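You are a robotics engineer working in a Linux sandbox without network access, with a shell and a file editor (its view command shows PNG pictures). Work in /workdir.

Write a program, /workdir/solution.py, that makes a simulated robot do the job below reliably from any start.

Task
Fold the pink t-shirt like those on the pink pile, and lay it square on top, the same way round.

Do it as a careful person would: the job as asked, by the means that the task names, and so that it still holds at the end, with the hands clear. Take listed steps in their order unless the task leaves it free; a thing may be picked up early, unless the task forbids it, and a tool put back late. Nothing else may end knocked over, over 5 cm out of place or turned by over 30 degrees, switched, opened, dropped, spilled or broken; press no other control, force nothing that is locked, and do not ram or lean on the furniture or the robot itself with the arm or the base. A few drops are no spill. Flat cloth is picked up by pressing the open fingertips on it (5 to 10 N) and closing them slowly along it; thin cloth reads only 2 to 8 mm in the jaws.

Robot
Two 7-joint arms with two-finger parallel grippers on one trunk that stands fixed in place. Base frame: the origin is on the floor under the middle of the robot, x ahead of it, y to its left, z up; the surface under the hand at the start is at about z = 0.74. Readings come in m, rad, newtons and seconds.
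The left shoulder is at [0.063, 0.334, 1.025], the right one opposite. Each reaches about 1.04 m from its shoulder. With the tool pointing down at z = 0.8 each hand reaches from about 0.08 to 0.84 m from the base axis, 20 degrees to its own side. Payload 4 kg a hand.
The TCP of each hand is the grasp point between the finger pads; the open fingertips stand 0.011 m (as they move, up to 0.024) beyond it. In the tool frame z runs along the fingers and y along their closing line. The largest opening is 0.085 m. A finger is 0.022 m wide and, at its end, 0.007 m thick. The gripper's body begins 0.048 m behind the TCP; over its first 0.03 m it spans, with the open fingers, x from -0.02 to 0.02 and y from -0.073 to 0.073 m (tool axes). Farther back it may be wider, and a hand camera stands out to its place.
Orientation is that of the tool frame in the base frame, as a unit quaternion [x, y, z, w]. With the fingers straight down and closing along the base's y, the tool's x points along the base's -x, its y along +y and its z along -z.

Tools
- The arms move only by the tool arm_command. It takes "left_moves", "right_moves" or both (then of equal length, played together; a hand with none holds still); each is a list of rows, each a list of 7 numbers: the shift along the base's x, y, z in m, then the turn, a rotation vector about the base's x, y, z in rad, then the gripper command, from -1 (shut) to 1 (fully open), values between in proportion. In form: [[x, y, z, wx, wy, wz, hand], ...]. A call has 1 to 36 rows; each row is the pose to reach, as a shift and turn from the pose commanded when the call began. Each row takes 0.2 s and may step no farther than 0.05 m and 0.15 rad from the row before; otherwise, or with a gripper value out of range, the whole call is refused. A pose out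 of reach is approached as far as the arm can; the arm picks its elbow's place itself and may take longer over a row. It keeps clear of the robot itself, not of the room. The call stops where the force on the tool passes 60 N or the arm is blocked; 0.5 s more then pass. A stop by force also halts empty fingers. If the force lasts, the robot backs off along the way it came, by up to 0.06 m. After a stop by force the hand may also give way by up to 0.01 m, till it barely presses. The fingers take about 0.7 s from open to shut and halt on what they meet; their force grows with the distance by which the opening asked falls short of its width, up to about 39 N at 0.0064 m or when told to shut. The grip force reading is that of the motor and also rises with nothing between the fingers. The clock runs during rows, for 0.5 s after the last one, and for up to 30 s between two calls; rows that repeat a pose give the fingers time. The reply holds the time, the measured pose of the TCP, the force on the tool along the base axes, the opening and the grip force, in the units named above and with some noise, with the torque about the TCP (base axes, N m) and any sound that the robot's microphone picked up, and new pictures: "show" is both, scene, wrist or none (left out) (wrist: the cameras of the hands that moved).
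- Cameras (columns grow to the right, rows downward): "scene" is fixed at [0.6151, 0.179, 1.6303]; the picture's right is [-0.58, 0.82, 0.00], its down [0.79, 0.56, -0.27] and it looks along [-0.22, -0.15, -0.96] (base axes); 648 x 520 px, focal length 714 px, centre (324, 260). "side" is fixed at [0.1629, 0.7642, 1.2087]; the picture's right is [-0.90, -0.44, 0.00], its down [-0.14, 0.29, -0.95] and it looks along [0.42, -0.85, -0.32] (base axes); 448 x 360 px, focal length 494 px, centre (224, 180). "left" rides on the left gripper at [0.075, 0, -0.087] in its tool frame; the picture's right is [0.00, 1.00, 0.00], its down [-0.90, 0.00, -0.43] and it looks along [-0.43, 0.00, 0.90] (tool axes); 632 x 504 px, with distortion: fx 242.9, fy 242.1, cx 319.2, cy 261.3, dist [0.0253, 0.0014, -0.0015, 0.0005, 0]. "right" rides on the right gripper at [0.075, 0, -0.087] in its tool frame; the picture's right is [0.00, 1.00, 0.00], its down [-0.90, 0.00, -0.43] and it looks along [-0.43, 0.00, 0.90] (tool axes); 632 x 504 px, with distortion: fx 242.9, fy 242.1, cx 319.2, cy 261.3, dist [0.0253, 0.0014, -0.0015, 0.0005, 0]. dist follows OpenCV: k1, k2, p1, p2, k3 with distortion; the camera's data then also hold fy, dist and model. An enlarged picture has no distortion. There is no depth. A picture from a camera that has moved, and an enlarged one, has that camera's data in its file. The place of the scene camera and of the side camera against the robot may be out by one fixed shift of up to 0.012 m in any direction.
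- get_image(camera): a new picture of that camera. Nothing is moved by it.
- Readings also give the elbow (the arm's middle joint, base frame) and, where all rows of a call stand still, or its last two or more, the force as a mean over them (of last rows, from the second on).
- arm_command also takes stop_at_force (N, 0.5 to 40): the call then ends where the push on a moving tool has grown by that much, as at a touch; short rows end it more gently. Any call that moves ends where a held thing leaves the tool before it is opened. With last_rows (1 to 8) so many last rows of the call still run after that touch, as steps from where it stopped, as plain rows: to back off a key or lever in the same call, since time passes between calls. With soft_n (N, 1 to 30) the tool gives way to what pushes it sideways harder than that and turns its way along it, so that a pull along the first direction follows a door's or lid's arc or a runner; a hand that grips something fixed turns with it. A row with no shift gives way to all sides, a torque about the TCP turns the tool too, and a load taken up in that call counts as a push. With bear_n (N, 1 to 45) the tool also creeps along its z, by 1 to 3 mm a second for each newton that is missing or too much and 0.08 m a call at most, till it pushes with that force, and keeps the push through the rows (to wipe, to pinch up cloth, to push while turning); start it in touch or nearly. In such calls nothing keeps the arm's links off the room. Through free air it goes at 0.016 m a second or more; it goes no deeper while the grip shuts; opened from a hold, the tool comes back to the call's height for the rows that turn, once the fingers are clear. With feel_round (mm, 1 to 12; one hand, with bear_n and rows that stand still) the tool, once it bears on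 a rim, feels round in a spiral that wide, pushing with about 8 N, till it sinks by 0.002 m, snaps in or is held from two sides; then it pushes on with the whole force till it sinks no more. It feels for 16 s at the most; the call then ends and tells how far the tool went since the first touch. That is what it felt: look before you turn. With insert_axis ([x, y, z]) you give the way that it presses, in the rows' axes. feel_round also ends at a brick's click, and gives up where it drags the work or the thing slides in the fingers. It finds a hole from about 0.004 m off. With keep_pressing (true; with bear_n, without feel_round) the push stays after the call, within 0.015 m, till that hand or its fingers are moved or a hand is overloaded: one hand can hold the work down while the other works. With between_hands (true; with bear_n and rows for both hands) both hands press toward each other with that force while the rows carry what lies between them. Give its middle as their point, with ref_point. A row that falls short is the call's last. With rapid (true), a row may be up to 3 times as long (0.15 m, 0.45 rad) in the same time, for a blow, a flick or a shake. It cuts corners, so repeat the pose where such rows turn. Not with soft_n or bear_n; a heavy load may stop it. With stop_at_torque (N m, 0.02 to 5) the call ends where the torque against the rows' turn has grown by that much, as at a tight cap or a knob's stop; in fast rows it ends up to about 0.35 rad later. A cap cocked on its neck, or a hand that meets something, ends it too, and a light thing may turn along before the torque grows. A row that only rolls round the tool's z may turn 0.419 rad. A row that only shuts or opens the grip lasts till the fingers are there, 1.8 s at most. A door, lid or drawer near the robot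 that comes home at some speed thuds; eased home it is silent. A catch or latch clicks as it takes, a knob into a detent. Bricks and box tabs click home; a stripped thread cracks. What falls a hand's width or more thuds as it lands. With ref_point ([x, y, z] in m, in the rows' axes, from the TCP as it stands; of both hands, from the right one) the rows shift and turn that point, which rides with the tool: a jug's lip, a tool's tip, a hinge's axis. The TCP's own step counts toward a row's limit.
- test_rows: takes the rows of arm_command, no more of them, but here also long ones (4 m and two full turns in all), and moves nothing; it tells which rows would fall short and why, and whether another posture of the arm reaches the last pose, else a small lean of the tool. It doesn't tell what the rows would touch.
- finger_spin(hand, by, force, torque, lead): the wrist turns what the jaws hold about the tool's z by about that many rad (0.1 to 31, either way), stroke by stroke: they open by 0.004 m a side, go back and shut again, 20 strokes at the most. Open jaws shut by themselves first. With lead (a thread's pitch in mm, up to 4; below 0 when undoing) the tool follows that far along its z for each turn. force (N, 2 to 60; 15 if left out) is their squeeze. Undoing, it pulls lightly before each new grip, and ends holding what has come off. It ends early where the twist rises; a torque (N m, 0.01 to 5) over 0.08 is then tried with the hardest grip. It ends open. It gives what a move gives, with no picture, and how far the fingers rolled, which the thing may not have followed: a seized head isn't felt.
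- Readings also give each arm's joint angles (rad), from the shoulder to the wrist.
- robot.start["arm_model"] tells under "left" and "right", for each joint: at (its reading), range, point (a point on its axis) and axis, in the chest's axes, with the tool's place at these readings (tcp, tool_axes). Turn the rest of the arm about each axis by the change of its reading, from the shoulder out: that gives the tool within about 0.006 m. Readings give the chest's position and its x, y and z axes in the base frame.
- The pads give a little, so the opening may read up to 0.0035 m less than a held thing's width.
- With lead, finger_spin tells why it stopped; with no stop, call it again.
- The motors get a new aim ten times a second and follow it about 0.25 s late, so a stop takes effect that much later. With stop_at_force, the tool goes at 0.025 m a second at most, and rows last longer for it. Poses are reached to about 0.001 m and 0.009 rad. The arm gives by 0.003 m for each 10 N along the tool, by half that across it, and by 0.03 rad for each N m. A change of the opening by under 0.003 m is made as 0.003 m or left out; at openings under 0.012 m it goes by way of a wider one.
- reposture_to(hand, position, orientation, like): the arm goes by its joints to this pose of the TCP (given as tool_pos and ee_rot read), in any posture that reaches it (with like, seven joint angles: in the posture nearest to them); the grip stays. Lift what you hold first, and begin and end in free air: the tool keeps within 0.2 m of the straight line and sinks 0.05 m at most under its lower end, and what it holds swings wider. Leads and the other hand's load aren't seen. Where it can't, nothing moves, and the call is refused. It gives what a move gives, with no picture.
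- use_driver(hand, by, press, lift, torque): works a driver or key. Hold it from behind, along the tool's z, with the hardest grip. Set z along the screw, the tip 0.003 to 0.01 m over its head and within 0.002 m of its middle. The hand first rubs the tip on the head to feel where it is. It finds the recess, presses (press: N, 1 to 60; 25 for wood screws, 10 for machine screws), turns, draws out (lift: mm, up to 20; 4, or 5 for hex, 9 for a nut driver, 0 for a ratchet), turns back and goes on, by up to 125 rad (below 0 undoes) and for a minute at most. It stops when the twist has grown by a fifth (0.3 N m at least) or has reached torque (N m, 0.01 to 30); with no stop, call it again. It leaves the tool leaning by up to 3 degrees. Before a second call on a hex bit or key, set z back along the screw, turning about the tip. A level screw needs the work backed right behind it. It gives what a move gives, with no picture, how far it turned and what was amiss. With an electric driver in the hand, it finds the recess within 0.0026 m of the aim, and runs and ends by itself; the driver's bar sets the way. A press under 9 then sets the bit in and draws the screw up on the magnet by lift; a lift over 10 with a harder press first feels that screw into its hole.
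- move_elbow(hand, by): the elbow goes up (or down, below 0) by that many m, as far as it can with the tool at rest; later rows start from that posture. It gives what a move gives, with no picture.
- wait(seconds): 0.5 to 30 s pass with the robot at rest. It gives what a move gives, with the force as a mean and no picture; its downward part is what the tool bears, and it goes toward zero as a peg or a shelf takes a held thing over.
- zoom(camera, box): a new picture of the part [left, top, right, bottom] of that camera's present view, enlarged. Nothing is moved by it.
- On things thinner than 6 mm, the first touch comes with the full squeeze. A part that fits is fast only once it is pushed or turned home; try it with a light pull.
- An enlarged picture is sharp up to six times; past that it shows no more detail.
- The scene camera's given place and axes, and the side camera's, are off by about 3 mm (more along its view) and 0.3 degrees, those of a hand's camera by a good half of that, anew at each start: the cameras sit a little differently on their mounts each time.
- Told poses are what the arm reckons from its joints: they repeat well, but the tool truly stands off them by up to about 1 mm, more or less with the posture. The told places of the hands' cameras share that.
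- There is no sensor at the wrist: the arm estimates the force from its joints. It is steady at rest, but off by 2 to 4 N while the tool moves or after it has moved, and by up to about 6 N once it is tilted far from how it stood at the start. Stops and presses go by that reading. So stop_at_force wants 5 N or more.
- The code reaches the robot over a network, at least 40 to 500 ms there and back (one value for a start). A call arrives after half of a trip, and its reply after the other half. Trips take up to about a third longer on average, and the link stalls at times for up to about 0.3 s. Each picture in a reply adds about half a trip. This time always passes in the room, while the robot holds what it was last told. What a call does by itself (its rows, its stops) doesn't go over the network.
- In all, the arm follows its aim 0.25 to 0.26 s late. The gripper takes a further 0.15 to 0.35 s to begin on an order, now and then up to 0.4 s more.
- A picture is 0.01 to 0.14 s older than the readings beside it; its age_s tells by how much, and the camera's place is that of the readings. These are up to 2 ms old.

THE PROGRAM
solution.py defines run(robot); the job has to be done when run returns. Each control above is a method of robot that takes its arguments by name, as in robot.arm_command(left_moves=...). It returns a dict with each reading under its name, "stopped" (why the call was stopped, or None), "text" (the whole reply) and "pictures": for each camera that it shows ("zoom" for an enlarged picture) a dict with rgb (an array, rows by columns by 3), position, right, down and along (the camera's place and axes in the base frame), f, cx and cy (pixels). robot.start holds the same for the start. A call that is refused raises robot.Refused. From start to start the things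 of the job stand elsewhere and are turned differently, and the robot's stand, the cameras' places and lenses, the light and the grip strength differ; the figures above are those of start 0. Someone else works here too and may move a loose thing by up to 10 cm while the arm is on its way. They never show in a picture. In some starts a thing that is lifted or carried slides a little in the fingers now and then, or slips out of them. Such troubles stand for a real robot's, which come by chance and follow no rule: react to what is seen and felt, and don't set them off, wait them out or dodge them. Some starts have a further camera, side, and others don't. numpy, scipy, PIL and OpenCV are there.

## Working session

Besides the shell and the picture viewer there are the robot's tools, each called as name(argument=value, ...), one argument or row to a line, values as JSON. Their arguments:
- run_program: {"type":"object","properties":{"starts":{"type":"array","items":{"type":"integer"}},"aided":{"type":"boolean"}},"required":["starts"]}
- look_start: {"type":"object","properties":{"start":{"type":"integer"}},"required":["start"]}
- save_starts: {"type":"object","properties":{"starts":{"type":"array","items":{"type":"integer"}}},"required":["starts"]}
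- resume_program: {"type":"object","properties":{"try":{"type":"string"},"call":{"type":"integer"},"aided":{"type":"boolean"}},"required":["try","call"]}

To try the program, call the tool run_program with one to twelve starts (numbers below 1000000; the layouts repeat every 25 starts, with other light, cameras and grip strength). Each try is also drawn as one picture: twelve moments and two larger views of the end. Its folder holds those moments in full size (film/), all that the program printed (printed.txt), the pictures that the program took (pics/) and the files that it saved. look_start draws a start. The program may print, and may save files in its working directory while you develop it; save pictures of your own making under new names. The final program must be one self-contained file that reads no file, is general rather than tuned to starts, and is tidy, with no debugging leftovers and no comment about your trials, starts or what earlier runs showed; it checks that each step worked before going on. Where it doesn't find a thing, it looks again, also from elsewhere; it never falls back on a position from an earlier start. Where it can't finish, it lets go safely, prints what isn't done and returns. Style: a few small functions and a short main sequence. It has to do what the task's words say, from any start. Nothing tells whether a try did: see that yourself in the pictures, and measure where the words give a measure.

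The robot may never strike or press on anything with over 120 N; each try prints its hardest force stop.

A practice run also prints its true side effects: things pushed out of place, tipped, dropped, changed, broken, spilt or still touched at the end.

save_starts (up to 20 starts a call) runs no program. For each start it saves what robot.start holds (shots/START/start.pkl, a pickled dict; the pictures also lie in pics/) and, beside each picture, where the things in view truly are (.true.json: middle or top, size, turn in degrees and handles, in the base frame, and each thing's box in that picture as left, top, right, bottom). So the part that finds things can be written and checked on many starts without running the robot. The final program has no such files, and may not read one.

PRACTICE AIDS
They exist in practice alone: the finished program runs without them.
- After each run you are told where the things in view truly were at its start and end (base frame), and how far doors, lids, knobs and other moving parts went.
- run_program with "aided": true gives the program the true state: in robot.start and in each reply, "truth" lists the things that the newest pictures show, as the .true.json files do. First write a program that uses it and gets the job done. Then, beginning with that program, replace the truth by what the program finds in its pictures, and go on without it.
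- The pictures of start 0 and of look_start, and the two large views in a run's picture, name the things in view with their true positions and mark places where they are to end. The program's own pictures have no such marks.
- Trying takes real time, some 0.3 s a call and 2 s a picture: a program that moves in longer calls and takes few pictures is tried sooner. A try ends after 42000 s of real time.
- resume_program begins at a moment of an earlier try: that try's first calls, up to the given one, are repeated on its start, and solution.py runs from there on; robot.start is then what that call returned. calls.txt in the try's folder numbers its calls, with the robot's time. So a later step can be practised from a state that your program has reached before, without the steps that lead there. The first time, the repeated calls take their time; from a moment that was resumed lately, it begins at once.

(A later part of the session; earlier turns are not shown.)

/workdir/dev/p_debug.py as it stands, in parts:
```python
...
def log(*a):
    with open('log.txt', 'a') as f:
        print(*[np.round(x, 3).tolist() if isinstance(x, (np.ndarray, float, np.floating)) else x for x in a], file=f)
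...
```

View /workdir/runs/009_start0/film.png

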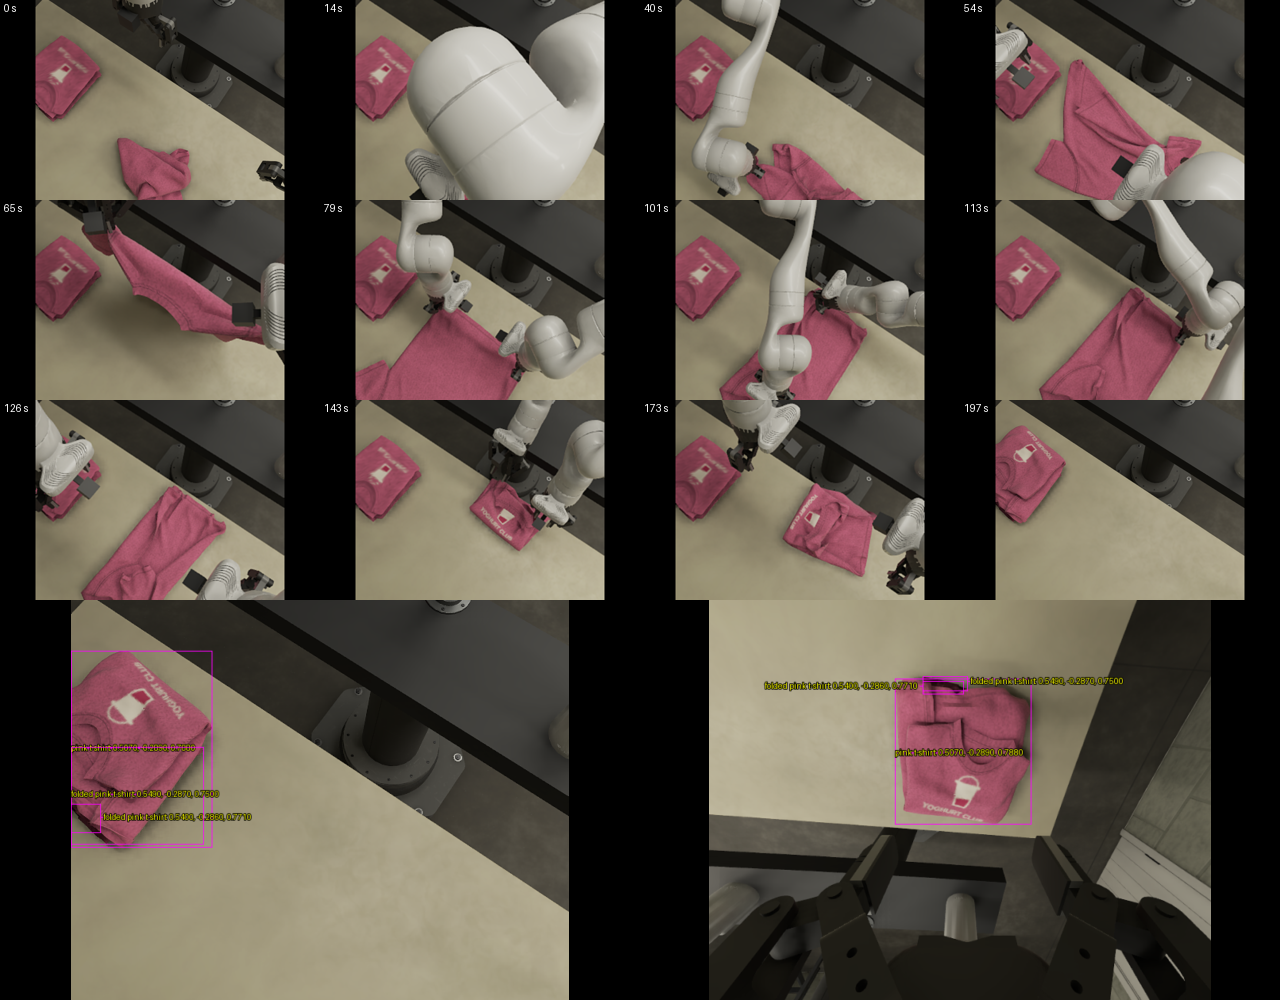

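```bash
cd /workdir
for s in 1 2 5 6 10 12 15 16 24; do echo "== $s"; grep -v '^#' runs/009_start$s/log.txt | awk '/truth/{ if ($0 ~ /\]\]/ && $0!=last) {print; last=$0}; next} {print}' | grep -A40 -m1 '^side 1' | sed -e 's/\]\] \(\[[^]]*\] [0-9.]* [0-9.]*\) .*/]] \1/' | cut -c1-230 | grep -v elbow; done
```

```text
== 1
side 1 [[0.231, -0.175], [0.219, -0.2], [0.125, -0.472], [0.178, -0.447]]
fold [0.282, -0.148, 0.743, -1.557, 0.001, -0.001, 0.0] [0.549, -0.19, 0.742, 0.032, 0.002, 0.004, 0.0] [0.279, -0.026, 0.758, -1.557, 0.017, -0.6, 0.0] [0.544, 0.01, 0.758, 0.032, 0.099, -0.542, 0.0]
   truth [[0.274, -0.032, 0.75], [0.282, 0.168, 0.741], [0.617, 0.282, 0.748], [0.577, -0.021, 0.751]] [0.717, 0.019, 0.742] 0.72 0.779
frame [0.736, 0.014, -0.022]
side -1 [[-0.269, -0.13], [-0.256, -0.155], [-0.125, -0.465], [-0.16, -0.44]]
fold [0.587, 0.268, 0.742, -0.022, 0.004, -0.002, 0.0] [0.281, 0.17, 0.742, 1.55, 0.008, -0.0, 0.0] [0.581, -0.008, 0.758, -0.022, 0.101, 0.545, 0.0] [0.279, 0.083, 0.758, 1.55, 0.022, 0.6, 0.0]
   truth [[0.268, -0.053, 0.75], [0.271, 0.091, 0.758], [0.603, -0.023, 0.777], [0.571, -0.028, 0.746]] [0.707, 0.028, 0.742] 0.51 0.778
frame [0.725, 0.015, 0.035] (array([4.82761323e-01, 1.31202489e-03, 1.61097570e+00]), array([0.48273739, 0.21902069]))
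fold [0.694, 0.094, 0.744, 1.605, 0.001, 0.004, 0.0] [0.661, -0.067, 0.744, -1.537, 0.004, 0.001, 0.0] [0.291, 0.08, 0.768, 1.605, 0.5, 0.022, 0.0] [0.335, -0.078, 0.768, -1.537, 0.5, 0.019, 0.0]
   truth [[0.226, -0.064, 0.749], [0.211, 0.109, 0.723], [0.407, -0.007, 0.75], [0.374, -0.038, 0.769]] [0.32, 0.024, 0.755] 0.31 0.804
packet [0.328, 0.004, 3.142] [0.234, 0.266]
   truth [[0.434, -0.336, 0.807], [0.445, -0.421, 0.784], [0.267, -0.388, 0.753], [0.23, -0.405, 0.77]] [0.294, -0.314, 0.742] 0.25 0.832
== 2
side 1 [[0.246, -0.14], [0.233, -0.165], [0.125, -0.482], [0.177, -0.457]]
fold [0.393, -0.085, 0.742, -1.579, 0.003, -0.003, 0.0] [0.705, -0.149, 0.743, -0.004, 0.006, -0.0, 0.0] [0.393, 0.037, 0.758, -1.579, 0.002, -0.6, 0.0] [0.705, 0.081, 0.758, -0.004, 0.257, -0.037, 0.0]
   truth [[0.378, 0.026, 0.767], [0.406, 0.254, 0.751], [0.768, 0.325, 0.75], [0.738, 0.06, 0.767]] [0.849, 0.06, 0.742] 0.72 0.775
frame [0.864, 0.055, -0.083]
side -1 [[-0.268, -0.122], [-0.254, -0.147], [-0.125, -0.481], [-0.154, -0.456]]
fold [0.738, 0.314, 0.742, -0.088, 0.006, -0.0, 0.0] [0.402, 0.237, 0.742, 1.501, 0.006, 0.099, 0.0] [0.715, 0.043, 0.758, -0.088, 0.239, 0.316, 0.0] [0.395, 0.155, 0.758, 1.501, 0.048, 0.598, 0.0]
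   truth [[0.376, 0.019, 0.768], [0.389, 0.156, 0.76], [0.725, 0.031, 0.775], [0.732, 0.053, 0.757]] [0.843, 0.063, 0.742] 0.54 0.776
frame [0.852, 0.055, -0.091] (array([0.61526477, 0.07644122, 3.06482118]), array([0.21905109, 0.48825582]))
fold [0.832, 0.14, 0.746, -0.097, 0.302, -0.031, 0.0] [0.818, -0.028, 0.745, -0.094, 0.404, -0.027, 0.0] [0.409, 0.178, 0.768, -0.097, 0.406, -0.007, 0.0] [0.393, 0.011, 0.768, -0.094, 0.568, 0.037, 0.0]
   truth [[0.284, 0.036, 0.675], [0.289, 0.175, 0.692], [0.408, 0.059, 0.747], [0.405, 0.081, 0.755]] [0.416, 0.091, 0.768] 0.24 0.796
packet [0.408, 0.1, 3.092] [0.235, 0.196]
slide [[0.462, 0.186, 0.772, 2.844], [0.542, 0.137, 0.772, 2.344], [0.589, 0.055, 0.772, 1.844], [0.591, -0.039, 0.772, 1.344], [0.548, -0.122, 0.798, 0.844], [0.614, -0.181, 0.815, 0.844], [0.611, -0.242, 0.815, 0.594], [0.588, -
   truth [[0.7, -0.195, 0.762], [0.742, -0.322, 0.754], [0.625, -0.325, 0.791], [0.621, -0.361, 0.799]] [0.616, -0.389, 0.818] 0.28 0.829
== 5
side 1 [[0.206, -0.19], [0.17, -0.215], [0.125, -0.479], [0.181, -0.454]]
fold [0.63, 0.006, 0.742, -0.058, 0.0, 0.004, 0.0] [0.371, 0.021, 0.742, 1.503, 0.002, 0.004, 0.0] [0.636, 0.111, 0.758, -0.058, -0.033, -0.599, 0.0] [0.378, 0.146, 0.758, 1.503, -0.032, -0.399, 0.0]
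   truth [[0.368, 0.134, 0.766], [0.385, 0.352, 0.744], [0.75, 0.423, 0.749], [0.674, 0.055, 0.741]] [0.825, 0.15, 0.742] 0.74 0.786
frame [0.833, 0.134, -0.184]
side -1 [[-0.271, -0.139], [-0.253, -0.164], [-0.125, -0.485], [-0.137, -0.46]]
fold [0.723, 0.407, 0.742, -0.182, 0.101, -0.015, 0.0] [0.385, 0.35, 0.743, 1.4, 0.031, 0.196, 0.0] [0.673, 0.14, 0.758, -0.182, 0.306, 0.541, 0.0] [0.375, 0.294, 0.758, 1.4, 0.149, 0.68, 0.0]
   truth [[0.359, 0.136, 0.766], [0.37, 0.313, 0.748], [0.687, 0.118, 0.765], [0.672, 0.055, 0.741]] [0.814, 0.163, 0.742] 0.55 0.78
frame [0.821, 0.148, -0.135] (array([0.58065093, 0.15430157, 3.00682126]), array([0.2634381 , 0.48752313]))
fold [0.797, 0.247, 0.744, -0.144, 0.095, -0.025, 0.0] [0.784, 0.064, 0.747, -0.136, 0.498, -0.066, 0.0] [0.396, 0.302, 0.768, -0.144, 0.195, -0.05, 0.0] [0.36, 0.121, 0.768, -0.136, 0.496, -0.066, 0.0]
   truth [[0.302, 0.148, 0.749], [0.324, 0.341, 0.748], [0.388, 0.167, 0.746], [0.422, 0.032, 0.751]] [0.399, 0.211, 0.762] 0.3 0.795
packet [0.401, 0.182, 2.942] [0.281, 0.228]
   truth [[0.783, -0.231, 0.778], [0.796, -0.323, 0.759], [0.695, -0.227, 0.826], [0.707, -0.205, 0.782]] [0.773, -0.255, 0.802] 0.23 0.832
== 6
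side 1 [[0.238, -0.118], [0.231, -0.143], [0.125, -0.479], [0.179, -0.454]]
fold [0.262, -0.145, 0.742, -1.615, 0.003, -0.0, 0.0] [0.591, -0.217, 0.744, -0.034, 0.006, 0.006, 0.0] [0.266, -0.022, 0.758, -1.615, -0.019, -0.6, 0.0] [0.599, 0.006, 0.758, -0.034, 0.153, -0.493, 0.0]
   truth [[0.26, -0.043, 0.764], [0.302, 0.181, 0.742], [0.63, 0.266, 0.751], [0.638, -0.006, 0.767]] [0.712, -0.004, 0.742] 0.68 0.778
frame [0.726, -0.012, -0.135]
side -1 [[-0.269, -0.142], [-0.248, -0.167], [-0.125, -0.456], [-0.139, -0.431]]
fold [0.594, 0.251, 0.742, -0.14, 0.004, -0.002, 0.0] [0.297, 0.173, 0.742, 1.445, 0.006, -0.0, 0.0] [0.559, -0.007, 0.758, -0.14, 0.085, 0.594, 0.0] [0.291, 0.127, 0.758, 1.445, 0.131, 0.683, 0.0]
   truth [[0.258, -0.052, 0.766], [0.283, 0.15, 0.746], [0.591, -0.044, 0.764], [0.634, -0.011, 0.763]] [0.705, 0.005, 0.742] 0.52 0.778
frame [0.72, -0.009, -0.117] (array([0.48079389, 0.01865562, 3.01536388]), array([0.21808426, 0.47852343]))
fold [0.696, 0.075, 0.744, 1.46, 0.005, -0.006, 0.0] [0.673, -0.083, 0.744, -1.69, 0.006, -0.0, 0.0] [0.307, 0.121, 0.768, 1.46, 0.345, 0.068, 0.0] [0.293, -0.038, 0.768, -1.59, 0.558, 0.021, 0.0]
   truth [[0.271, -0.055, 0.783], [0.279, 0.157, 0.744], [0.436, 0.009, 0.745], [0.388, 0.024, 0.745]] [0.296, 0.045, 0.748] 0.29 0.786
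packet [0.372, 0.035, 3.051] [0.225, 0.249]
   truth [[0.487, -0.313, 0.786], [0.551, -0.453, 0.783], [0.252, -0.322, 0.767], [0.326, -0.21, 0.759]] [0.24, -0.297, 0.742] 0.35 0.822
== 10
side 1 [[0.224, -0.121], [0.196, -0.146], [0.125, -0.48], [0.179, -0.455]]
fold [0.364, 0.004, 0.742, -0.235, -0.006, -0.001, 0.0] [0.663, -0.082, 0.742, -0.226, 0.005, 0.006, 0.0] [0.393, 0.124, 0.758, -0.235, -0.144, -0.582, 0.0] [0.698, 0.067, 0.758, -0.226, 0.287, -0.118, 0.0]
   truth [[0.38, 0.143, 0.752], [0.418, 0.328, 0.751], [0.792, 0.354, 0.752], [0.726, 0.031, 0.75]] [0.84, 0.078, 0.742] 0.74 0.776
frame [0.854, 0.074, -0.2]
side -1 [[-0.269, -0.121], [-0.254, -0.146], [-0.125, -0.482], [-0.158, -0.457]]
fold [0.764, 0.345, 0.742, -0.199, 0.098, -0.024, 0.0] [0.417, 0.318, 0.743, 1.373, 0.046, 0.196, 0.0] [0.71, 0.079, 0.758, -0.199, 0.218, 0.368, 0.0] [0.397, 0.219, 0.758, 1.373, 0.126, 0.587, 0.0]
   truth [[0.369, 0.134, 0.752], [0.389, 0.201, 0.769], [0.729, 0.062, 0.778], [0.723, 0.029, 0.749]] [0.833, 0.083, 0.742] 0.54 0.781
frame [0.839, 0.079, -0.174] (array([0.6024363 , 0.12144446, 2.96232982]), array([0.21161981, 0.49258768]))
fold [0.831, 0.149, 0.75, -1.296, 0.192, -0.673, 0.0] [0.798, 0.022, 0.75, 1.394, 0.13, 0.698, 0.0] [0.417, 0.222, 0.768, -1.296, 0.383, -0.707, 0.0] [0.406, 0.091, 0.768, 1.394, 0.615, 0.612, 0.0]
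   truth [[0.338, 0.145, 0.752], [0.36, 0.215, 0.767], [0.507, 0.139, 0.745], [0.477, 0.078, 0.761]] [0.388, 0.167, 0.747] 0.29 0.793
packet [0.457, 0.156, 3.005] [0.214, 0.255]
   truth [[0.463, 0.284, 0.756], [0.558, 0.294, 0.769], [0.503, 0.128, 0.745], [0.437, 0.141, 0.761]] [0.504, 0.249, 0.746] 0.28 0.789
packet [0.503, 0.177, 1.695] [0.216, 0.248]
   truth [[0.529, -0.158, 0.785], [0.563, -0.239, 0.793], [0.398, -0.221, 0.786], [0.398, -0.099, 0.793]] [0.436, -0.129, 0.825] 0.26 0.834
== 12
side 1 [[0.214, -0.138], [0.197, -0.163], [0.125, -0.474], [0.169, -0.449]]
fold [0.637, -0.016, 0.742, -0.018, 0.0, 0.004, 0.0] [0.331, 0.03, 0.742, 1.537, 0.004, 0.001, 0.0] [0.64, 0.145, 0.758, -0.018, 0.082, -0.631, 0.0] [0.333, 0.133, 0.758, 1.537, -0.009, -0.6, 0.0]
   truth [[0.322, 0.128, 0.776], [0.344, 0.321, 0.742], [0.694, 0.432, 0.749], [0.678, 0.126, 0.772]] [0.777, 0.165, 0.742] 0.69 0.79
frame [0.789, 0.157, -0.12]
side -1 [[-0.265, -0.134], [-0.246, -0.159], [-0.125, -0.469], [-0.141, -0.444]]
fold [0.665, 0.413, 0.741, -0.122, 0.099, -0.02, 0.0] [0.344, 0.343, 0.743, 1.47, 0.007, 0.103, 0.0] [0.635, 0.16, 0.758, -0.122, 0.172, 0.584, 0.0] [0.337, 0.285, 0.758, 1.47, 0.106, 0.688, 0.0]
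   truth [[0.317, 0.124, 0.777], [0.333, 0.273, 0.743], [0.648, 0.159, 0.783], [0.671, 0.117, 0.759]] [0.767, 0.166, 0.742] 0.51 0.785
frame [0.78, 0.157, -0.096] (array([0.54114455, 0.17935738, 3.03548379]), array([0.20694732, 0.47622898]))
fold [0.748, 0.242, 0.742, 1.473, -0.0, -0.006, 0.0] [0.741, 0.095, 0.749, 1.474, 0.051, 0.503, 0.0] [0.372, 0.278, 0.768, 1.473, 0.202, 0.0, 0.0] [0.351, 0.132, 0.768, 1.474, 0.546, 0.455, 0.0]
   truth [[0.287, 0.129, 0.775], [0.306, 0.293, 0.742], [0.444, 0.181, 0.745], [0.438, 0.145, 0.749]] [0.335, 0.211, 0.755] 0.29 0.785
packet [0.402, 0.198, 3.042] [0.231, 0.246]
   truth [[0.705, -0.056, 0.744], [0.567, -0.277, 0.785], [0.537, -0.161, 0.786], [0.574, -0.013, 0.741]] [0.614, -0.233, 0.799] 0.34 0.822
== 15
side 1 [[0.26, -0.135], [0.243, -0.16], [0.125, -0.478], [0.182, -0.453]]
fold [0.368, -0.117, 0.742, -1.623, 0.008, -0.006, 0.0] [0.676, -0.2, 0.741, -0.046, 0.002, 0.002, 0.0] [0.373, 0.014, 0.758, -1.623, -0.018, -0.6, 0.0] [0.687, 0.05, 0.758, -0.046, 0.317, -0.19, 0.0]
   truth [[0.368, 0.003, 0.775], [0.375, 0.216, 0.75], [0.745, 0.286, 0.752], [0.707, 0.054, 0.768]] [0.818, 0.012, 0.742] 0.69 0.784
frame [0.834, 0.016, -0.106]
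side -1 [[-0.262, -0.123], [-0.252, -0.148], [-0.125, -0.475], [-0.152, -0.45]]
fold [0.714, 0.276, 0.741, -0.11, 0.001, -0.01, 0.0] [0.382, 0.202, 0.741, 1.479, 0.007, 0.001, 0.0] [0.686, 0.01, 0.758, -0.11, 0.243, 0.304, 0.0] [0.375, 0.133, 0.758, 1.479, 0.07, 0.596, 0.0]
   truth [[0.364, -0.003, 0.775], [0.361, 0.157, 0.751], [0.696, 0.002, 0.77], [0.691, 0.033, 0.753]] [0.813, 0.032, 0.742] 0.49 0.784
frame [0.827, 0.032, -0.107] (array([0.58642614, 0.05068845, 3.05093332]), array([0.20081651, 0.48075303]))
fold [0.805, 0.11, 0.744, -0.107, 0.203, -0.029, 0.0] [0.799, -0.043, 0.748, -0.107, 0.804, -0.07, 0.0] [0.389, 0.154, 0.768, -0.107, 0.409, -0.012, 0.0] [0.362, 0.004, 0.768, -0.107, 0.565, 0.238, 0.0]
   truth [[0.277, 0.031, 0.002], [0.296, 0.2, 0.001], [0.227, 0.107, 0.006], [0.259, 0.128, 0.034]] [0.363, 0.111, 0.029] 0.16 0.082
== 16
side 1 [[0.229, -0.126], [0.22, -0.151], [0.125, -0.479], [0.177, -0.454]]
fold [0.6, -0.119, 0.743, -0.002, 0.002, -0.008, 0.0] [0.279, -0.066, 0.742, 1.559, 0.001, -0.001, 0.0] [0.601, 0.086, 0.758, -0.002, -0.001, -0.6, 0.0] [0.28, 0.055, 0.758, 1.559, -0.002, -0.6, 0.0]
   truth [[0.27, 0.039, 0.778], [0.277, 0.249, 0.757], [0.634, 0.353, 0.754], [0.616, 0.084, 0.764]] [0.722, 0.084, 0.742] 0.71 0.786
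frame [0.736, 0.078, -0.12]
side -1 [[-0.268, -0.139], [-0.251, -0.164], [-0.125, -0.475], [-0.136, -0.45]]
fold [0.603, 0.34, 0.742, -0.124, 0.006, -0.002, 0.0] [0.285, 0.254, 0.742, 1.455, 0.003, -0.0, 0.0] [0.572, 0.077, 0.758, -0.124, 0.078, 0.595, 0.0] [0.28, 0.216, 0.758, 1.455, 0.074, 0.595, 0.0]
   truth [[0.266, 0.029, 0.777], [0.262, 0.223, 0.749], [0.59, 0.065, 0.777], [0.603, 0.08, 0.758]] [0.714, 0.099, 0.742] 0.54 0.785
frame [0.727, 0.085, -0.103] (array([0.48863539, 0.11123069, 3.02616606]), array([0.21955712, 0.48508271]))
fold [0.697, 0.189, 0.743, -0.1, -0.0, -0.004, 0.0] [0.676, -0.009, 0.743, -0.104, 0.004, 0.008, 0.0] [0.301, 0.23, 0.768, -0.1, 0.038, 0.144, 0.0] [0.28, 0.032, 0.768, -0.104, 0.498, -0.043, 0.0]
   truth [[0.231, 0.04, 0.05], [0.231, 0.188, 0.001], [0.171, 0.091, 0.058], [0.179, 0.121, 0.051]] [0.279, 0.169, 0.023] 0.17 0.11
== 24
side 1 [[0.263, -0.121], [0.248, -0.146], [0.125, -0.483], [0.179, -0.458]]
fold [0.427, -0.106, 0.742, -1.585, 0.006, -0.009, 0.0] [0.756, -0.185, 0.741, -0.012, 0.006, 0.006, 0.0] [0.428, 0.019, 0.758, -1.585, 0.001, -0.6, 0.0] [0.758, 0.072, 0.758, -0.012, 0.346, 0.002, 0.0]
   truth [[0.419, 0.042, 0.785], [0.432, 0.225, 0.742], [0.795, 0.303, 0.751], [0.776, 0.096, 0.771]] [0.873, 0.03, 0.742] 0.69 0.789
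frame [0.889, 0.034, -0.122]
side -1 [[-0.262, -0.132], [-0.247, -0.157], [-0.125, -0.477], [-0.145, -0.452]]
fold [0.763, 0.293, 0.742, -0.116, 0.004, -0.006, 0.0] [0.438, 0.225, 0.742, 1.449, 0.016, 0.097, 0.0] [0.732, 0.036, 0.758, -0.116, 0.351, 0.273, 0.0] [0.43, 0.16, 0.758, 1.449, 0.077, 0.595, 0.0]
   truth [[0.411, 0.04, 0.781], [0.417, 0.166, 0.747], [0.747, 0.017, 0.763], [0.755, 0.052, 0.76]] [0.868, 0.05, 0.742] 0.5 0.785
frame [0.882, 0.053, -0.047] (array([0.64056003, 0.0605708 , 3.07170665]), array([0.20911321, 0.48473873]))
fold [0.862, 0.137, 0.746, -0.049, 0.408, -0.024, 0.0] [0.856, -0.026, 0.746, 0.103, 0.505, 0.058, 0.0] [0.432, 0.158, 0.768, -0.049, 0.499, -0.028, 0.0] [0.425, -0.006, 0.768, 0.103, 0.577, 0.126, 0.0]
   truth [[0.347, -0.073, 0.002], [0.372, 0.183, 0.004], [0.268, 0.026, 0.008], [0.301, 0.07, 0.023]] [0.416, 0.079, 0.028] 0.19 0.101
```

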